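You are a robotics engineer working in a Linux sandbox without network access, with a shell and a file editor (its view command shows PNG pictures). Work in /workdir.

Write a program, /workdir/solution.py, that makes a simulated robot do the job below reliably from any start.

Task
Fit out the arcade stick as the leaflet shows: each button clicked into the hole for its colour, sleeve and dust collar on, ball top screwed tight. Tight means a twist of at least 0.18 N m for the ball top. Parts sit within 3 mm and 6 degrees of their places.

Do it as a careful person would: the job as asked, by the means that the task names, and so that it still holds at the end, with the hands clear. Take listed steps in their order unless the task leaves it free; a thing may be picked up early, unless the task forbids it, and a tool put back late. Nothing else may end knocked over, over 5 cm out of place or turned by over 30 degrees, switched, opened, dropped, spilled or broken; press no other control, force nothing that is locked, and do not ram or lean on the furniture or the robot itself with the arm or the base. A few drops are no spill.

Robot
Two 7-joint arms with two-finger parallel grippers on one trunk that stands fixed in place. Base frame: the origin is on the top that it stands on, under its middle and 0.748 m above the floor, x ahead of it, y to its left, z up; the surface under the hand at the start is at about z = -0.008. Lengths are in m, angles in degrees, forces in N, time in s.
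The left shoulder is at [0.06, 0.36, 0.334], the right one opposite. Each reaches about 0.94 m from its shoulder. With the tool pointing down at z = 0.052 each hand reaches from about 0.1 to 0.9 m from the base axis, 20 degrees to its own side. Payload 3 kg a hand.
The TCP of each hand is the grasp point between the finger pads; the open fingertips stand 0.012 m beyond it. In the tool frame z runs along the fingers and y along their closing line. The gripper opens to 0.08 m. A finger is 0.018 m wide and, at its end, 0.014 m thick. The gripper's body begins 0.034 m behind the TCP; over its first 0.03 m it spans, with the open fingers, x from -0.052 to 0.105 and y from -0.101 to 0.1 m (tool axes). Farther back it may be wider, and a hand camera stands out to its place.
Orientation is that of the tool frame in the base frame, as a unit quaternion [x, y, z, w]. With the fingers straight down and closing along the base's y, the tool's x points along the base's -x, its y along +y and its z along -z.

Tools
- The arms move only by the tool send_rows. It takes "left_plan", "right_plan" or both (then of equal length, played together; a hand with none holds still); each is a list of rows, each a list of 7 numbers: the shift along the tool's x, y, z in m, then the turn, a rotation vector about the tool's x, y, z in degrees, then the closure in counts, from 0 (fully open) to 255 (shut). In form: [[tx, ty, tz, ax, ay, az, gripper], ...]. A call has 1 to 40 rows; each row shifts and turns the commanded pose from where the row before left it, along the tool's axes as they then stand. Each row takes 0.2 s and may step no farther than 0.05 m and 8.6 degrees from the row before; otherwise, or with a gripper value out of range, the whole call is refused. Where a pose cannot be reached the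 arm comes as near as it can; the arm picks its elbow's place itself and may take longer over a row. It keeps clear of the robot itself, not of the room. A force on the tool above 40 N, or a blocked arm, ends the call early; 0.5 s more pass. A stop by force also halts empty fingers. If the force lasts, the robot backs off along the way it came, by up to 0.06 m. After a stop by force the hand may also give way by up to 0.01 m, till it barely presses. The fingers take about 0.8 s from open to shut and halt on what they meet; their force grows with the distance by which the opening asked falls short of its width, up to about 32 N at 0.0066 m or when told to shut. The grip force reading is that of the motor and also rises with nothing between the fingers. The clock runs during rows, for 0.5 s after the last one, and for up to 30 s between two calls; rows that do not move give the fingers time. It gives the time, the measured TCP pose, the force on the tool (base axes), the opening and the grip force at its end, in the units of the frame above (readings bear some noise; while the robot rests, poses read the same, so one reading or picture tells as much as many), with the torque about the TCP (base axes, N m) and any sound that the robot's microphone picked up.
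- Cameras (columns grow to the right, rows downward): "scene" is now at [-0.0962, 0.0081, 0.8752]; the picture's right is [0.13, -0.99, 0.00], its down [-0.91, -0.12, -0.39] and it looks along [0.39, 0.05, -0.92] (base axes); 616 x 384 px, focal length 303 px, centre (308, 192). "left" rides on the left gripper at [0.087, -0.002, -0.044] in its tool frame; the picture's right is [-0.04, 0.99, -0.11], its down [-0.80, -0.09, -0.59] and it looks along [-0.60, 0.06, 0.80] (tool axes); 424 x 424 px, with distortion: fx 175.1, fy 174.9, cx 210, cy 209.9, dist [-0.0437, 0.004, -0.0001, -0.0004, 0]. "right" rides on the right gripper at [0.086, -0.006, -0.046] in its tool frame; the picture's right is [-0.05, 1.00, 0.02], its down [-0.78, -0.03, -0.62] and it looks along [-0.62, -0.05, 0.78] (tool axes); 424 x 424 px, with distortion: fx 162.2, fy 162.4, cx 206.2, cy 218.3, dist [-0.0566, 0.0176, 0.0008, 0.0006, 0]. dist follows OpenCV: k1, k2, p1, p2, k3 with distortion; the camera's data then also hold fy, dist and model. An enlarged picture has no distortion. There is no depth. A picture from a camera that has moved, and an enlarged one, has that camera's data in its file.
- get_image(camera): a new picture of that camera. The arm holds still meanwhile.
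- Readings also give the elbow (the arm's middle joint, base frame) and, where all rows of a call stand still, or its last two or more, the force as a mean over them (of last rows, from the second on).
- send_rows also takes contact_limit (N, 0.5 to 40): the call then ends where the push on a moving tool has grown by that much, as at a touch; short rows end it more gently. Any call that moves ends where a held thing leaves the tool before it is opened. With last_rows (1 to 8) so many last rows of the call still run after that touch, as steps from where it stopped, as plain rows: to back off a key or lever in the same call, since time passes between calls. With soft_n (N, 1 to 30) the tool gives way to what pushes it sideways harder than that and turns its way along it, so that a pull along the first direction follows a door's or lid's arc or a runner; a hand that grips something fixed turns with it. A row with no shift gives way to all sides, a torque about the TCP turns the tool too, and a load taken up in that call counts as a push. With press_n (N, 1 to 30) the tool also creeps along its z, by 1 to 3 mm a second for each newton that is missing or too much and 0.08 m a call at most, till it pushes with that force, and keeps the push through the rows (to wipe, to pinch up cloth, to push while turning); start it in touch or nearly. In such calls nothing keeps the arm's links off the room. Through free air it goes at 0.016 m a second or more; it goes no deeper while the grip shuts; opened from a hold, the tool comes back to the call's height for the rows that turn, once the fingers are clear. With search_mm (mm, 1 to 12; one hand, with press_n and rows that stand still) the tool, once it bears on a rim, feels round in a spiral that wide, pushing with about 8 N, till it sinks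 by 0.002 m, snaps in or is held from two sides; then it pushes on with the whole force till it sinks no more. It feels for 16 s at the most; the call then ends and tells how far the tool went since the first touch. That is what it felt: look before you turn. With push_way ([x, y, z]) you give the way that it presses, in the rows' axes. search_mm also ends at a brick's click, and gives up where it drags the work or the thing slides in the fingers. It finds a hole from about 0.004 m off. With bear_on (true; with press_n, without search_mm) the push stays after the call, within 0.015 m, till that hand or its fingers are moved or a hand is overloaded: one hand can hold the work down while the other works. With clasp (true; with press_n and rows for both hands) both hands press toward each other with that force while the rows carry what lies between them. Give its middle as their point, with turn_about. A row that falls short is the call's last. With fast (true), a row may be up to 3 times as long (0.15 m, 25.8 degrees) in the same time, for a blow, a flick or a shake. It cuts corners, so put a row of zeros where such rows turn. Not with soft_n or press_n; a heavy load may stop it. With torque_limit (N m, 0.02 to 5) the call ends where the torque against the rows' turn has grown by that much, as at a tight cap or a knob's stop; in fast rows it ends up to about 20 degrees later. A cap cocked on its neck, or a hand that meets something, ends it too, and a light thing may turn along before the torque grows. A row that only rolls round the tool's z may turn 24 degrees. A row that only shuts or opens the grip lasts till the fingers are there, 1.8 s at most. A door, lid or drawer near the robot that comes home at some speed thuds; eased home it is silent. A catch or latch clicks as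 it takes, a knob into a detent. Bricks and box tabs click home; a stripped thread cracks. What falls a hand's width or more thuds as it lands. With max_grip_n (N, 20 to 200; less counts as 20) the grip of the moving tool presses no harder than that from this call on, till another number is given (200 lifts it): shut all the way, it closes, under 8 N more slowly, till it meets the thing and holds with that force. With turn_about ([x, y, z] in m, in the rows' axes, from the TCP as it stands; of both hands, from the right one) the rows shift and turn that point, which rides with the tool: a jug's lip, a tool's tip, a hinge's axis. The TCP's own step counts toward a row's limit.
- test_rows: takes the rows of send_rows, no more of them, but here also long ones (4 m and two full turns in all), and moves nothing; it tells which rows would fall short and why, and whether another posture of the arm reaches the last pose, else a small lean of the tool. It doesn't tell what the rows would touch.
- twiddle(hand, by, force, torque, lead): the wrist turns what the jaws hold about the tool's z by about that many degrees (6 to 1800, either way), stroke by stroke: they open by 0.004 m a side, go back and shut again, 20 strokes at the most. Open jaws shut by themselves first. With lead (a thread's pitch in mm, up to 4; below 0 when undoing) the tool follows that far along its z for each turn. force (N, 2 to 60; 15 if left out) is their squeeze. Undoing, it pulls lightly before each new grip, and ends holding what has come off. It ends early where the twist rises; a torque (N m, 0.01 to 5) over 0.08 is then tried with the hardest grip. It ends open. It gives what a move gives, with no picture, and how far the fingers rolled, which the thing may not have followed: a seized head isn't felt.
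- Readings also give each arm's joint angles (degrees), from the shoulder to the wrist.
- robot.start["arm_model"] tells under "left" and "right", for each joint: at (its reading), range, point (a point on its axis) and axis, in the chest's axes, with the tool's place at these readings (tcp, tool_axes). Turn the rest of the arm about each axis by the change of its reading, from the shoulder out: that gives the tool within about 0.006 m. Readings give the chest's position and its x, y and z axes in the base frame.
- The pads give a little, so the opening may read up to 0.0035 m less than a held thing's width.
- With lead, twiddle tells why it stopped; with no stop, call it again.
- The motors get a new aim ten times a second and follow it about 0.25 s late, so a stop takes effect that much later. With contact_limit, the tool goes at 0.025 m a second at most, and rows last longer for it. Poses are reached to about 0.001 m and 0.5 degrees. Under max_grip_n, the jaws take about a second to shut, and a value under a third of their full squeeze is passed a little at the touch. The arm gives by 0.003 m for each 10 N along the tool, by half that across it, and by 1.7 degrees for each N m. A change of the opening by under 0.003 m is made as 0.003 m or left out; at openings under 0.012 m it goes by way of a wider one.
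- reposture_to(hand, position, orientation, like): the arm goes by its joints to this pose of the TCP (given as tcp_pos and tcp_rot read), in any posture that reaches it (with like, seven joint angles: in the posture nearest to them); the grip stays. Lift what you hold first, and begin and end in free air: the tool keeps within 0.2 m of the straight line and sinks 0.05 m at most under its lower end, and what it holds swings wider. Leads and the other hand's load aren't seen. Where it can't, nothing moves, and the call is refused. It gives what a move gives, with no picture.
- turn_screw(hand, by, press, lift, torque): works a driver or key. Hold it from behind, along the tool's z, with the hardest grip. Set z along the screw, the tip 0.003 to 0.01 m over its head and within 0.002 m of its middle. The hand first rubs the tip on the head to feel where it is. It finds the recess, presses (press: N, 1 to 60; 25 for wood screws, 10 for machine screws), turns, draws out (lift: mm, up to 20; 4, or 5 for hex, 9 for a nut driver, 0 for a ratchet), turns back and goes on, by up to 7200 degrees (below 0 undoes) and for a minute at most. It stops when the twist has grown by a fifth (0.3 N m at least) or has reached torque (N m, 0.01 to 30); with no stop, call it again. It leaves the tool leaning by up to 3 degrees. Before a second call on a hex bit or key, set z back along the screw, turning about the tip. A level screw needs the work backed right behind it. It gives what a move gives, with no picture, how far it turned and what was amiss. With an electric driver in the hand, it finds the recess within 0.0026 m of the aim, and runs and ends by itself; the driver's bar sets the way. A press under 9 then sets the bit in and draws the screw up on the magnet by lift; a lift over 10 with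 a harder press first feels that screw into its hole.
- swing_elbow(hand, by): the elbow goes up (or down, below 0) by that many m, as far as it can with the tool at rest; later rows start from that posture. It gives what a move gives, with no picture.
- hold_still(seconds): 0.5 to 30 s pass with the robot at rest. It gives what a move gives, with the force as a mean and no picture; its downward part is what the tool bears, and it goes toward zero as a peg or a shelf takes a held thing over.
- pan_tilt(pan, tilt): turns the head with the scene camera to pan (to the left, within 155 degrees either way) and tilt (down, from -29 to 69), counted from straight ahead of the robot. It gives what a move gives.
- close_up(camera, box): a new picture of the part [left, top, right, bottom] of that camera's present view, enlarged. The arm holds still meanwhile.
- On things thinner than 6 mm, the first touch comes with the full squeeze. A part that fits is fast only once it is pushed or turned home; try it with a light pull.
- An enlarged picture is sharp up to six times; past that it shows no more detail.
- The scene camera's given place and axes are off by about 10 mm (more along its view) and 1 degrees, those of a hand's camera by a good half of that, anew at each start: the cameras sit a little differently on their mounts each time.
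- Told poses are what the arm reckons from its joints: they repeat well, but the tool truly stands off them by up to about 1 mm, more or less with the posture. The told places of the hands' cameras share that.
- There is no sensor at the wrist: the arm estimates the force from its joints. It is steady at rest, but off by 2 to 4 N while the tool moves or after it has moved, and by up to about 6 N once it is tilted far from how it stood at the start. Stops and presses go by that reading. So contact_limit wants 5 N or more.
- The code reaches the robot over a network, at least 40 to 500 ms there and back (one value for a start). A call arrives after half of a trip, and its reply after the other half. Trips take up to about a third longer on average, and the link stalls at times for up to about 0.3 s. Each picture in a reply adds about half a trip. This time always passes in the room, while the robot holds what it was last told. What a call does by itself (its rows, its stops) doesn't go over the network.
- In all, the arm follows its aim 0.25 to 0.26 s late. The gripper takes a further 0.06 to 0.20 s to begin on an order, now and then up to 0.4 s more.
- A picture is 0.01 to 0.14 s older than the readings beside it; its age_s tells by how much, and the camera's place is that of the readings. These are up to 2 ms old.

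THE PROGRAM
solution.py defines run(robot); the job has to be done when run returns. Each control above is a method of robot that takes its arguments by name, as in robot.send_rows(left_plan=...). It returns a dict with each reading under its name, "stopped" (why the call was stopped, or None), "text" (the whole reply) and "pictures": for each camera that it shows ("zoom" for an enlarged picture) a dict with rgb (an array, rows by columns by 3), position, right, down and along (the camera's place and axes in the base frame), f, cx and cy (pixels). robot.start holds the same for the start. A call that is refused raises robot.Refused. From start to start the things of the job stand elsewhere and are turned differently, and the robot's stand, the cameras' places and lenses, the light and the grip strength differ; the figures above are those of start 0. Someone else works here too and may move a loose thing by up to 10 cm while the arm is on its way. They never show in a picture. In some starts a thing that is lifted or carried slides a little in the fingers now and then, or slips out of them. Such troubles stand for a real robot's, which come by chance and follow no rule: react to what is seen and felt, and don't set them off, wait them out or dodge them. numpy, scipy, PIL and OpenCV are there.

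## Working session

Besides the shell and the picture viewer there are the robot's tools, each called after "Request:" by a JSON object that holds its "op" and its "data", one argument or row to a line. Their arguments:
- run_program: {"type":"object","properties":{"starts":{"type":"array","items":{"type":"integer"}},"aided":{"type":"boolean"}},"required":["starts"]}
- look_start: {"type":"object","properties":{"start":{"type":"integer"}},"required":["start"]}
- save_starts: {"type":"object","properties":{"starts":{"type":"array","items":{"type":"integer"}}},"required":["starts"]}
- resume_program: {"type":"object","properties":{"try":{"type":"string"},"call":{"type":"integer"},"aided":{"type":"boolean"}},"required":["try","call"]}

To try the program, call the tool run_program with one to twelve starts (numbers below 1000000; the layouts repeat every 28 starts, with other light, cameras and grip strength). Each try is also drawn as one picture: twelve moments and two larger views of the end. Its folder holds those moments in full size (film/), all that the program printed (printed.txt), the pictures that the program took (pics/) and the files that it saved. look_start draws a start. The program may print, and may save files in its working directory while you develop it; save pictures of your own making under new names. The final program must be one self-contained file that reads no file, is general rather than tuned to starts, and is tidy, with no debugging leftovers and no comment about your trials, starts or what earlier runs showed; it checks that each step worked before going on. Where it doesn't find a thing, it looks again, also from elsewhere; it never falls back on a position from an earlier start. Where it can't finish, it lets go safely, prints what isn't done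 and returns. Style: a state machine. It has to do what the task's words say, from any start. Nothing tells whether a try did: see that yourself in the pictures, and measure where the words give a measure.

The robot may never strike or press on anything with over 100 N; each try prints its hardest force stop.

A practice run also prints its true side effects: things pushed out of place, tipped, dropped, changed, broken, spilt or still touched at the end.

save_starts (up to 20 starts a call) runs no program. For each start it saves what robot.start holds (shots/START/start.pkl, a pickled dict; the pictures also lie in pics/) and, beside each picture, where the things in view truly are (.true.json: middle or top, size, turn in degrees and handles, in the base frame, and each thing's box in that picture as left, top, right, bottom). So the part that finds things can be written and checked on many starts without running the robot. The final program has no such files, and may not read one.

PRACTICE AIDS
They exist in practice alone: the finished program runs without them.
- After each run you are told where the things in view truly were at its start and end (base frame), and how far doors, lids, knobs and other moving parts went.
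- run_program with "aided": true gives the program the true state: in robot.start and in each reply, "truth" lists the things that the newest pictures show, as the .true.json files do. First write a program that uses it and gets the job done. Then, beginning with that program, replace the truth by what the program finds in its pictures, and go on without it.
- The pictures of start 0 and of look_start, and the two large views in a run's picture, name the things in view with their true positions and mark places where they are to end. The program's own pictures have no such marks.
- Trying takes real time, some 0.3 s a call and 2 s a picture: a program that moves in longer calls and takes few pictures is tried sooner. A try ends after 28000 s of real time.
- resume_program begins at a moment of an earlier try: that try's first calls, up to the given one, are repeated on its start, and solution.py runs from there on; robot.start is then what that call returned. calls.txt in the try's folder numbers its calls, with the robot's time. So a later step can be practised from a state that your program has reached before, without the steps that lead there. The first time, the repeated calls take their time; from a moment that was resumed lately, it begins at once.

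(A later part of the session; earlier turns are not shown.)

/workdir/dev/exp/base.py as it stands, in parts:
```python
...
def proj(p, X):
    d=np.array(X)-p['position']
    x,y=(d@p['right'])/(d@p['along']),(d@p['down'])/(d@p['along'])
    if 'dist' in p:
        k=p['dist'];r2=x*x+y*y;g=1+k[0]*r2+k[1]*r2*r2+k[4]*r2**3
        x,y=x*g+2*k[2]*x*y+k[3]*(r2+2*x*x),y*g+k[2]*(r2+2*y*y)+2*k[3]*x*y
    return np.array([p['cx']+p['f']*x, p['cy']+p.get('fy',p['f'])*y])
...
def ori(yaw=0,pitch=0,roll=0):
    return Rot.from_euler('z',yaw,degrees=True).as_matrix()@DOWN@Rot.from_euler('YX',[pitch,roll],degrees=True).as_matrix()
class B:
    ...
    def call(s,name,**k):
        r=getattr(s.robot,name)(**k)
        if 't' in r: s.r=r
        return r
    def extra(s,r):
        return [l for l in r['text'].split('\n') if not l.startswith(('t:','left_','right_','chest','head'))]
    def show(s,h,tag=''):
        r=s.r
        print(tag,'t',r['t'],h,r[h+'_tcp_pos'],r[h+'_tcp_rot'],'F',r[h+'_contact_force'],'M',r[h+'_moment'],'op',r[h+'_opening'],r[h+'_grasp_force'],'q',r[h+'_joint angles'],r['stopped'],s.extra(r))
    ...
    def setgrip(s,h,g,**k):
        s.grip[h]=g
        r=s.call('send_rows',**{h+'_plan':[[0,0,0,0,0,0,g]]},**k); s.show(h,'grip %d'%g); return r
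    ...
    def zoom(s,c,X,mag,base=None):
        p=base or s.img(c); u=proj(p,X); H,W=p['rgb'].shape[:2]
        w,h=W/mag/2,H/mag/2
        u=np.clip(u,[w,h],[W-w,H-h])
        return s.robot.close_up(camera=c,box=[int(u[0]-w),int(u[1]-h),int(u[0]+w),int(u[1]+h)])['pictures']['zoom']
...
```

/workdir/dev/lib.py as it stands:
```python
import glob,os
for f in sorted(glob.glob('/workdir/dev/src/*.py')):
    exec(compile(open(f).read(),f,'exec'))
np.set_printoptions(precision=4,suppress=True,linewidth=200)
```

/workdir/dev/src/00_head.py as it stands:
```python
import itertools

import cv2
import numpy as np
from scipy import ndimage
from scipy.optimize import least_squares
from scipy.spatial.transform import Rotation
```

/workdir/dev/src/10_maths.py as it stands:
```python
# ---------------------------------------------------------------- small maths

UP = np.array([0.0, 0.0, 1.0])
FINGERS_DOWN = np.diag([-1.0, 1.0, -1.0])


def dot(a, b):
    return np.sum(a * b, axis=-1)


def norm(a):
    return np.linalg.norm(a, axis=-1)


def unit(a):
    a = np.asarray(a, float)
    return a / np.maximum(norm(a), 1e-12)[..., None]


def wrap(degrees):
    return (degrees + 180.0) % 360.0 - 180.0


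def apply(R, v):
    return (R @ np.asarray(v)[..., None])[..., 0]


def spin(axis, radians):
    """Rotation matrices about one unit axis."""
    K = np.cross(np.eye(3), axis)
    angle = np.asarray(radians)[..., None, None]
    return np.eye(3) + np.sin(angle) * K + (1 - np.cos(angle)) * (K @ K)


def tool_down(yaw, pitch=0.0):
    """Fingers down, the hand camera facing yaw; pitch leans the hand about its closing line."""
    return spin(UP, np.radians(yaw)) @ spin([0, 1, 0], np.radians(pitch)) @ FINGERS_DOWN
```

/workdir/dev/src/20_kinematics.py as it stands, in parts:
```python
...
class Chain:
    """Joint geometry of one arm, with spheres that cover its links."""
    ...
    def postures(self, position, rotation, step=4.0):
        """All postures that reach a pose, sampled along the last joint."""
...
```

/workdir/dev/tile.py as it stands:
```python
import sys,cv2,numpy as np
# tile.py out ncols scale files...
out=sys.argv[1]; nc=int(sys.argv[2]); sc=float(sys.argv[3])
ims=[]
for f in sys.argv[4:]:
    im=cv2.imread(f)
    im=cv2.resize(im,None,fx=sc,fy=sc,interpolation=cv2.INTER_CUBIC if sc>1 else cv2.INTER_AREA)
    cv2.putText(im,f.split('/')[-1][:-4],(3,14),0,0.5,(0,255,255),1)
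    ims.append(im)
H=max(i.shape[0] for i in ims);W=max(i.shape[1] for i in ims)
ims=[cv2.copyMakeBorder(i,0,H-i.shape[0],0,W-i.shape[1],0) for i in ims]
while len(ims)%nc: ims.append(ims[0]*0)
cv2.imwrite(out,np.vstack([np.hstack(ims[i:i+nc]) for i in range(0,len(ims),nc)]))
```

```bash
cd /workdir && sed -n 4,33p runs/008_start3/printed.txt | sed -e "s/('arcade', [^)]*)//" -e "s/('yellow', \[0.077[^)]*)//" -e 's/(right hand): the force on the tool//' | cut -c1-230; python3 dev/tile.py dev/t.png 5 0.7 runs/008_start3/pics/*zoom.png
```

```text
move [ 0.46  -0.133  0.019] t 7.6 [0.4603, -0.1337, 0.0191] F [-1.1, -0.1, -0.3] Mz 0.09 op 0.052 0.1  []
grip 255 t 8.6 [0.4604, -0.1337, 0.0192] F [-1.2, -0.1, -0.1] Mz 0.09 op 0.0333 23.5  []
move [ 0.46  -0.133  0.13 ] t 9.9 [0.4588, -0.1324, 0.1307] F [-1.6, -0.1, 0.0] Mz -0.14 op 0.0333 23.9  []
rep [ 0.3096 -0.066   0.11  ] dq [-3.7  0.1  3.8 -0.  -0.4 -0.   0.2] t 11.3 [0.3092, -0.0661, 0.1097] F [-0.4, -1.0, -0.4] Mz 0.2 op 0.0333 24.3  []
move [ 0.3096 -0.066   0.0767] t 12.1 [0.31, -0.0658, 0.0772] F [-1.8, -0.2, 0.9] Mz 0.07 op 0.0333 23.5  []
move [ 0.3096 -0.066   0.0607] t 15.4 [0.31, -0.0659, 0.0603] F [-1.8, 0.5, 0.7] Mz 0.06 op 0.0333 23.9  []
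grip 130 t 16.4 [0.3099, -0.0659, 0.0601] F [-1.9, 0.3, 0.3] Mz 0.02 op 0.0393 0.1  []
move [ 0.3096 -0.066   0.09  ] t 17.3 [0.3096, -0.0656, 0.09] F [-0.4, 1.5, -0.8] Mz 0.09 op 0.0393 0.1  []
   TRUTH [, ('yellow', [0.311, -0.067, 0.042], -179.0, 0, [0.028, 0.056]), ]
grip 255 t 18.7 [0.3096, -0.0656, 0.0897] F [-0.7, 1.8, -0.8] Mz 0.08 op 0.0 17.0  []
move [ 0.3096 -0.066   0.06  ] t 22.6 [0.3098, -0.0656, 0.0689] F [0.1, 2.1, 0.9] Mz 0.0 op 0.0 17.1 stopped in row 16  changed by as mu []
   TRUTH [, ('yellow', [0.311, -0.067, 0.042], -179.0, 0, [0.028, 0.056]), ]
move [ 0.3096 -0.066   0.06  ] t 24.0 [0.31, -0.0656, 0.069] F [0.5, 0.9, 0.1] Mz 0.04 op 0.0 17.1 stopped in row 3  changed by as muc []
   TRUTH [, ('yellow', [0.311, -0.067, 0.042], -179.0, 0, [0.027, 0.057]), ]
move [ 0.3096 -0.066   0.06  ] t 25.3 [0.3099, -0.0653, 0.0688] F [-0.9, 1.0, 1.7] Mz 0.02 op 0.0 17.7 stopped in row 3  changed by as muc []
   TRUTH [, ('yellow', [0.311, -0.067, 0.042], -180.0, 0, [0.028, 0.056]), ]
press t 28.0 [0.3094, -0.065, 0.0678] F [-7.1, -2.5, 26.8] Mz 0.08 op 0.0 17.2  ['heard: snap']
move [ 0.3096 -0.066   0.09  ] t 28.8 [0.3094, -0.0672, 0.08] F [-0.2, 0.6, -1.3] Mz 0.03 op 0.0 17.8  []
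   TRUTH [, ('yellow', [0.311, -0.067, 0.041], -180.0, 0, [0.026, 0.055]), ]
move [ 0.3096 -0.066   0.14  ] t 30.0 [0.31, -0.0666, 0.141] F [-1.2, 0.5, -1.2] Mz -0.05 op 0.0 17.6  []
grip 150 t 31.2 [0.31, -0.0665, 0.1409] F [-1.3, 0.6, -1.2] Mz -0.05 op 0.033 0.1  []
rep [0.126 0.171 0.13 ] dq [-0.9  0.   0.8 -0.  -0.5 -0.1  0.3] t 33.4 [0.126, 0.1715, 0.1303] F [-0.1, -0.8, 0.6] Mz -0.09 op 0.033 0.1  []
move [0.126 0.171 0.019] t 36.7 [0.1266, 0.1711, 0.0188] F [0.2, 0.1, 0.0] Mz 0.12 op 0.033 0.1  []
grip 255 t 37.9 [0.1266, 0.1712, 0.0188] F [0.1, -0.4, 0.2] Mz 0.11 op 0.0135 23.8  []
move [0.126 0.171 0.13 ] t 39.1 [0.1256, 0.1697, 0.1306] F [-1.4, 0.1, -0.2] Mz -0.07 op 0.0135 24.5  []
rep [0.3287 0.1479 0.13  ] dq [-0.  -0.1  0.1  0.2  0.2 -0.3 -0.4] t 40.8 [0.3287, 0.1474, 0.1301] F [-1.7, -0.4, -0.5] Mz -0.02 op 0.0135 24.0  []
move [0.3287 0.1479 0.1117] t 41.6 [0.3285, 0.1487, 0.1114] F [-1.0, -0.7, 0.0] Mz 0.15 op 0.0135 25.0  []
move [0.3287 0.1479 0.0687] t 44.7 [0.3285, 0.1483, 0.098] F [-1.6, -1.0, 0.8] Mz 0.1 op 0.0135 23.9 stopped in row 11  changed by as mu []
grip 150 t 45.6 [0.3285, 0.1483, 0.0979] F [-1.4, -0.6, 0.7] Mz 0.1 op 0.0325 0.0  []
move [0.3287 0.1479 0.115 ] t 46.4 [0.3285, 0.1478, 0.1148] F [-1.2, 0.1, -0.3] Mz -0.11 op 0.0325 0.0  []
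```

View /workdir/dev/t.png

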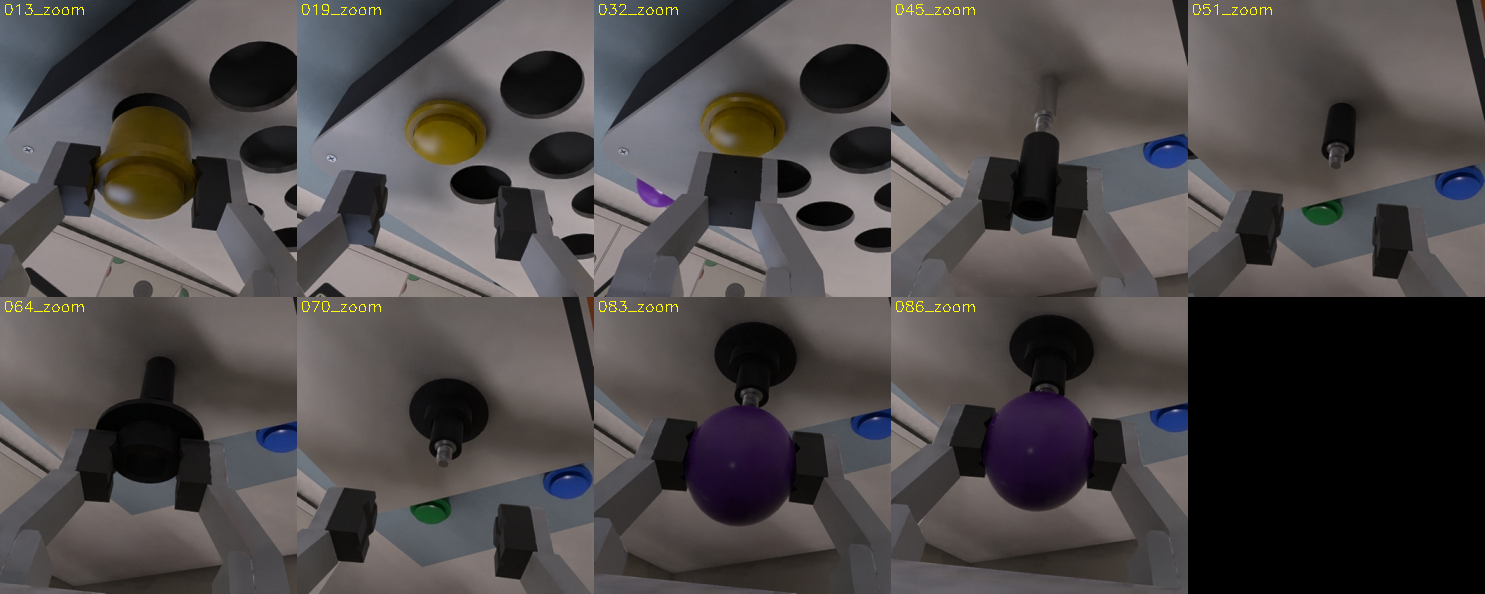

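```bash
cd /workdir && tail -3 runs/008_start3/calls.txt; cat > dev/exp/e5.py <<'E'
def tr(robot,h,name):
    r=robot.get_image(camera=h);print('   TRUTH',[(t['name'][:6],t['centre'],t['yaw'],t['tilt'],t['foot_top_z']) for t in r['truth'] if name in t['name'] or 'case' in t['name']]); return r['pictures'][h]
def run(robot):
    b=B(robot); h='right';S=[.329,.148]
    for by in (180,360,720,1800,720):
        r=b.call('twiddle',hand=h,by=by,force=15,torque=.25,lead=1.25); b.show(h,'tw');print(r['right_joint angles'],r['right_moment'],[l for l in r['text'].split('\n') if len(l)>170])
        b.zoom(h,[*S,.09],2.5,tr(robot,h,'ball'))
E
cat dev/src/00_head.py dev/src/10_maths.py dev/src/20_kinematics.py dev/exp/base.py dev/exp/e5.py > solution.py
```

```text
71 77.8 s send_rows
72 77.9 s get_image
73 78.0 s close_up
```

Request:
{"op": "resume_program", "data": {
  "try": "runs/008_start3",
  "call": 73,
  "aided": true
}}

```text
start 3: the program ran to its end; ended at 282 s after 15 calls; force stops 0; side effects: the hand isn't clear of as ball; picture: runs/009_start3/film.png
truly, at the start (base frame, m): arcade stick case middle [0.311, 0.057, 0.038], turned -101.0 degrees; shaft sleeve middle [0.126, 0.171, 0.007], turned 100.0 degrees; dust collar middle [0.47, 0.132, -0.001], turned 45.0 degrees; red arcade button middle [0.12, 0.031, 0.008], turned -16.0 degrees; blue arcade button middle [0.161, -0.023, 0.008], turned 110.0 degrees; green arcade button middle [0.416, 0.237, 0.008], turned 36.0 degrees; yellow arcade button middle [0.46, -0.133, 0.008], turned -176.0 degrees; green arcade button middle [0.415, -0.26, 0.008], turned 162.0 degrees; yellow arcade button middle [0.077, -0.059, 0.008], turned -99.0 degrees; red arcade button middle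 [0.29, -0.208, 0.008], turned 152.0 degrees; blue arcade button middle [0.307, 0.263, 0.008], turned -151.0 degrees; ball top middle [0.429, -0.053, 0.011], turned -14.0 degrees; arcade stick leaflet middle [0.619, 0.051, 0.12], turned -91.0 degrees; dust filter middle [0.384, -0.335, -0.003], turned -90.0 degrees; white fan middle [0.378, -0.423, 0.001], turned -64.0 degrees; thumb nut middle [0.411, -0.472, 0.0], turned 128.0 degrees
truly, at the end (base frame, m): arcade stick case middle [0.311, 0.057, 0.038], turned -101.0 degrees; shaft sleeve middle [0.329, 0.148, 0.06], turned 50.0 degrees; dust collar middle [0.329, 0.147, 0.052], turned 86.0 degrees; red arcade button middle [0.12, 0.031, 0.008], turned -16.0 degrees; blue arcade button middle [0.161, -0.023, 0.008], turned 110.0 degrees; green arcade button middle [0.416, 0.237, 0.008], turned 36.0 degrees; yellow arcade button middle [0.311, -0.067, 0.041], turned -180.0 degrees; green arcade button middle [0.415, -0.26, 0.008], turned 162.0 degrees; yellow arcade button middle [0.077, -0.059, 0.008], turned -99.0 degrees; red arcade button middle [0.29, -0.208, 0.008], turned 152.0 degrees; blue arcade button middle [0.307, 0.263, 0.008], turned -151.0 degrees; ball top middle [0.329, 0.148, 0.091], turned -36.0 degrees; arcade stick leaflet middle [0.619, 0.051, 0.12], turned -91.0 degrees
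tw t 95.8 [0.3286, 0.1476, 0.0995] F [-0.6, 0.1, -1.1] Mz 0.07 op 0.052 0.0  ['fingers rolled: 180.0', 'strokes: 3']
[57.3, 25.3, 4.7, 122.1, -3.6, 32.7, 14.8] [-0.17, -0.07, 0.07] []
   TRUTH [('arcade', [0.312, 0.057, 0.038], -101.0, 0, [-0.006, 0.082]), ('ball t', [0.329, 0.148, 0.098], -165.0, 0, [0.08, 0.115])]
tw t 125.8 [0.3282, 0.1474, 0.0983] F [-0.2, 0.0, 1.0] Mz 0.05 op 0.052 0.1  ['fingers rolled: 360.0', 'strokes: 4']
[57.9, 25.5, 4.1, 121.8, -3.2, 33.2, 14.9] [0.05, -0.05, 0.05] []
   TRUTH [('arcade', [0.311, 0.057, 0.038], -101.0, 0, [-0.006, 0.082]), ('ball t', [0.329, 0.148, 0.097], -166.0, 0, [0.079, 0.114])]
tw t 178.6 [0.3282, 0.1473, 0.0967] F [-0.2, -0.2, 0.3] Mz 0.08 op 0.052 0.1  ['fingers rolled: 720.0', 'strokes: 6']
[57.5, 25.9, 4.6, 121.3, -4.2, 33.9, 16.3] [-0.07, -0.19, 0.08] []
   TRUTH [('arcade', [0.311, 0.057, 0.038], -101.0, 0, [-0.006, 0.082]), ('ball t', [0.329, 0.148, 0.094], -168.0, 0, [0.077, 0.112])]
tw t 245.7 [0.329, 0.1483, 0.0934] F [-1.8, 0.9, -1.6] Mz -0.02 op 0.052 0.0  ['fingers rolled: 1020.0', 'strokes: 7']
[89.3, 29.5, -26.7, 120.5, 22.5, 35.7, 118.2] [-0.04, -0.22, -0.02] []
   TRUTH [('arcade', [0.311, 0.057, 0.038], -101.0, 0, [-0.006, 0.082]), ('ball t', [0.329, 0.148, 0.091], -107.0, 0, [0.074, 0.109])]
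tw t 282.1 [0.3284, 0.1477, 0.0921] F [-0.3, -0.7, -0.6] Mz -0.01 op 0.0523 0.0 the twist at the wrist rose to the torque asked for ['fingers rolled: 260.0', 'strokes: 4', 'stopped: the twist at the wrist rose to the torque asked for']
[56.1, 26.6, 5.9, 120.9, -4.4, 34.1, 5.2] [-0.03, -0.04, -0.01] []
   TRUTH [('arcade', [0.311, 0.057, 0.038], -101.0, 0, [-0.006, 0.082]), ('ball t', [0.329, 0.148, 0.091], -36.0, 0, [0.073, 0.108])]
```

```bash
cd /workdir && tail -2 runs/009_start3/calls.txt; cat > dev/exp/e6.py <<'E'
def tr(robot,h,name):
    r=robot.get_image(camera=h);print('   TRUTH',[(t['name'][:6],t['centre'],t['yaw'],t['foot_top_z']) for t in r['truth'] if name in t['name'] or 'case' in t['name']]); return r['pictures'][h]
def run(robot):
    b=B(robot); h='right';S=[.329,.148]
    for tq in (.25,.3,.4,.55,.8):
        r=b.call('twiddle',hand=h,by=90,force=15,torque=tq,lead=1.0); b.show(h,'tw %g'%tq)
        tr(robot,h,'ball')
    b.setgrip(h,255)
    for i in range(4):
        b.call('send_rows',right_plan=[[0,0,0,0,0,1,255]]*2);b.show(h)
    tr(robot,h,'ball')
E
cat dev/src/00_head.py dev/src/10_maths.py dev/src/20_kinematics.py dev/exp/base.py dev/exp/e6.py > solution.py
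```

```text
87 282.2 s get_image
88 282.3 s close_up
```

Request:
{"op": "resume_program", "data": {
  "try": "runs/009_start3",
  "call": 88,
  "aided": true
}}

```text
start 3: the program ran to its end; ended at 358 s after 16 calls; force stops 0; side effects: as ball is still touched; picture: runs/010_start3/film.png
truly, at the start (base frame, m): arcade stick case middle [0.311, 0.057, 0.038], turned -101.0 degrees; shaft sleeve middle [0.126, 0.171, 0.007], turned 100.0 degrees; dust collar middle [0.47, 0.132, -0.001], turned 45.0 degrees; red arcade button middle [0.12, 0.031, 0.008], turned -16.0 degrees; blue arcade button middle [0.161, -0.023, 0.008], turned 110.0 degrees; green arcade button middle [0.416, 0.237, 0.008], turned 36.0 degrees; yellow arcade button middle [0.46, -0.133, 0.008], turned -176.0 degrees; green arcade button middle [0.415, -0.26, 0.008], turned 162.0 degrees; yellow arcade button middle [0.077, -0.059, 0.008], turned -99.0 degrees; red arcade button middle [0.29, -0.208, 0.008], turned 152.0 degrees; blue arcade button middle [0.307, 0.263, 0.008], turned -151.0 degrees; ball top middle [0.429, -0.053, 0.011], turned -14.0 degrees; arcade stick leaflet middle [0.619, 0.051, 0.12], turned -91.0 degrees; dust filter middle [0.384, -0.335, -0.003], turned -90.0 degrees; white fan middle [0.378, -0.423, 0.001], turned -64.0 degrees; thumb nut middle [0.411, -0.472, 0.0], turned 128.0 degrees
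truly, at the end (base frame, m): arcade stick case middle [0.311, 0.056, 0.038], turned -101.0 degrees; shaft sleeve middle [0.328, 0.147, 0.06], turned 50.0 degrees; dust collar middle [0.329, 0.147, 0.052], turned 86.0 degrees; red arcade button middle [0.12, 0.031, 0.008], turned -16.0 degrees; blue arcade button middle [0.161, -0.023, 0.008], turned 110.0 degrees; green arcade button middle [0.416, 0.237, 0.008], turned 36.0 degrees; yellow arcade button middle [0.311, -0.067, 0.041], turned -180.0 degrees; green arcade button middle [0.415, -0.26, 0.008], turned 162.0 degrees; yellow arcade button middle [0.077, -0.059, 0.008], turned -99.0 degrees; red arcade button middle [0.29, -0.208, 0.008], turned 152.0 degrees; blue arcade button middle [0.307, 0.263, 0.008], turned -151.0 degrees; ball top middle [0.329, 0.148, 0.091], turned -61.0 degrees; arcade stick leaflet middle [0.619, 0.051, 0.12], turned -91.0 degrees
tw 0.25 t 294.7 [0.3284, 0.1475, 0.0921] F [-0.4, -1.3, -1.8] Mz -0.08 op 0.0541 0.0 the twist at the wrist rose to the torque asked for ['fingers rolled: 2.0', 'strokes: 2', 'stopped: the twist at the wrist rose to the torque asked for']
   TRUTH [('arcade', [0.311, 0.057, 0.038], -101.0, [-0.006, 0.082]), ('ball t', [0.329, 0.148, 0.091], -39.0, [0.073, 0.108])]
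tw 0.3 t 307.1 [0.3286, 0.1479, 0.0924] F [-1.4, -0.1, 0.1] Mz 0.06 op 0.0541 0.1 the twist at the wrist rose to the torque asked for ['fingers rolled: 1.0', 'strokes: 2', 'stopped: the twist at the wrist rose to the torque asked for']
   TRUTH [('arcade', [0.311, 0.057, 0.038], -101.0, [-0.006, 0.082]), ('ball t', [0.329, 0.148, 0.091], -49.0, [0.073, 0.108])]
tw 0.4 t 319.6 [0.329, 0.1484, 0.0926] F [-2.7, -0.3, 0.2] Mz 0.07 op 0.052 0.1 the twist at the wrist rose to the torque asked for ['fingers rolled: 1.0', 'strokes: 2', 'stopped: the twist at the wrist rose to the torque asked for']
   TRUTH [('arcade', [0.311, 0.057, 0.038], -101.0, [-0.006, 0.082]), ('ball t', [0.329, 0.148, 0.091], -52.0, [0.073, 0.108])]
tw 0.55 t 336.5 [0.3296, 0.1467, 0.0928] F [0.7, 2.4, 0.5] Mz 0.14 op 0.0523 0.1  ['fingers rolled: 90.0', 'strokes: 3']
   TRUTH [('arcade', [0.311, 0.057, 0.038], -101.0, [-0.006, 0.082]), ('ball t', [0.329, 0.148, 0.091], -58.0, [0.073, 0.108])]
tw 0.8 t 352.3 [0.33, 0.1443, 0.0939] F [-0.5, -1.2, -1.7] Mz 0.08 op 0.0538 0.1  ['fingers rolled: 90.0', 'strokes: 2']
   TRUTH [('arcade', [0.311, 0.056, 0.038], -101.0, [-0.006, 0.082]), ('ball t', [0.329, 0.148, 0.091], -59.0, [0.073, 0.108])]
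grip 255 t 353.9 [0.33, 0.1443, 0.0939] F [-2.2, -3.6, 1.5] Mz 0.29 op 0.0346 23.5  []
 t 355.0 [0.3299, 0.1443, 0.0938] F [-1.3, -1.0, -1.2] Mz 0.68 op 0.0346 23.8  []
 t 356.0 [0.3297, 0.1443, 0.0938] F [-2.0, -1.9, 0.3] Mz 0.75 op 0.0348 23.8  []
 t 357.0 [0.3297, 0.1441, 0.0937] F [-2.8, -2.6, 0.2] Mz 0.75 op 0.0348 23.9  []
 t 358.0 [0.3299, 0.1435, 0.0937] F [-3.1, -2.4, -0.6] Mz 0.75 op 0.0351 24.1  []
   TRUTH [('arcade', [0.311, 0.056, 0.038], -101.0, [-0.006, 0.082]), ('ball t', [0.329, 0.148, 0.091], -61.0, [0.073, 0.108])]
```

```bash
cd /workdir
cat > dev/exp/e7.py <<'E'
def run(robot):
    b=B(robot); data={}
    b.call('send_rows',left_plan=[[0,0,-.04,0,0,0,0]]*3,right_plan=[[0,0,-.04,0,0,0,0]]*3)
    for h,s in (('left',1),('right',-1)):
        c=Chain(robot.start,h);p=np.array([.45,.36*s,.55]);Q=c.postures(p,ori(0),1); q=Q[np.argmin(np.abs(Q[:,2])+np.abs(Q[:,4]))]
        b.call('reposture_to',hand=h,position=p.tolist(),orientation=[0,1,0,0],like=q.tolist())
        if b.r['stopped'] or b.extra(b.r): b.show(h)
    b.call('pan_tilt',pan=0,tilt=66)
    r=robot.get_image(camera='scene');sc=r['pictures']['scene'];data['scene']=sc;T=list(r['truth'])
    U=np.array([proj(sc,[x,y,0]) for x,y in ((-.08,-.4),(-.08,.45),(.1,.8),(.95,.85),(.95,-.7),(.3,-.55))])
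    lo=np.maximum(U.min(0),0);hi=np.minimum(U.max(0),[616,384])
    n=3
    w=max((hi-lo)/[616,384])/n*np.array([616,384])
    mid=np.clip((lo+hi)/2,n*w/2,[616,384]-n*w/2)
    data['tiles']=[]
    for i in range(n):
        for j in range(n):
            a=mid+w*[j-n/2,i-n/2]
            r=robot.close_up(camera='scene',box=[float(v) for v in (*(a-1),*(a+w+1))]);data['tiles'].append(r['pictures']['zoom']);T+=r['truth']
    data['truth']=list({(t['name'],tuple(t['centre'])):t for t in T}.values())
    pickle.dump(data,open('data.pkl','wb'))
E
cat dev/src/00_head.py dev/src/10_maths.py dev/src/20_kinematics.py dev/exp/base.py dev/exp/e7.py > solution.py
```

```text
(no output)
```

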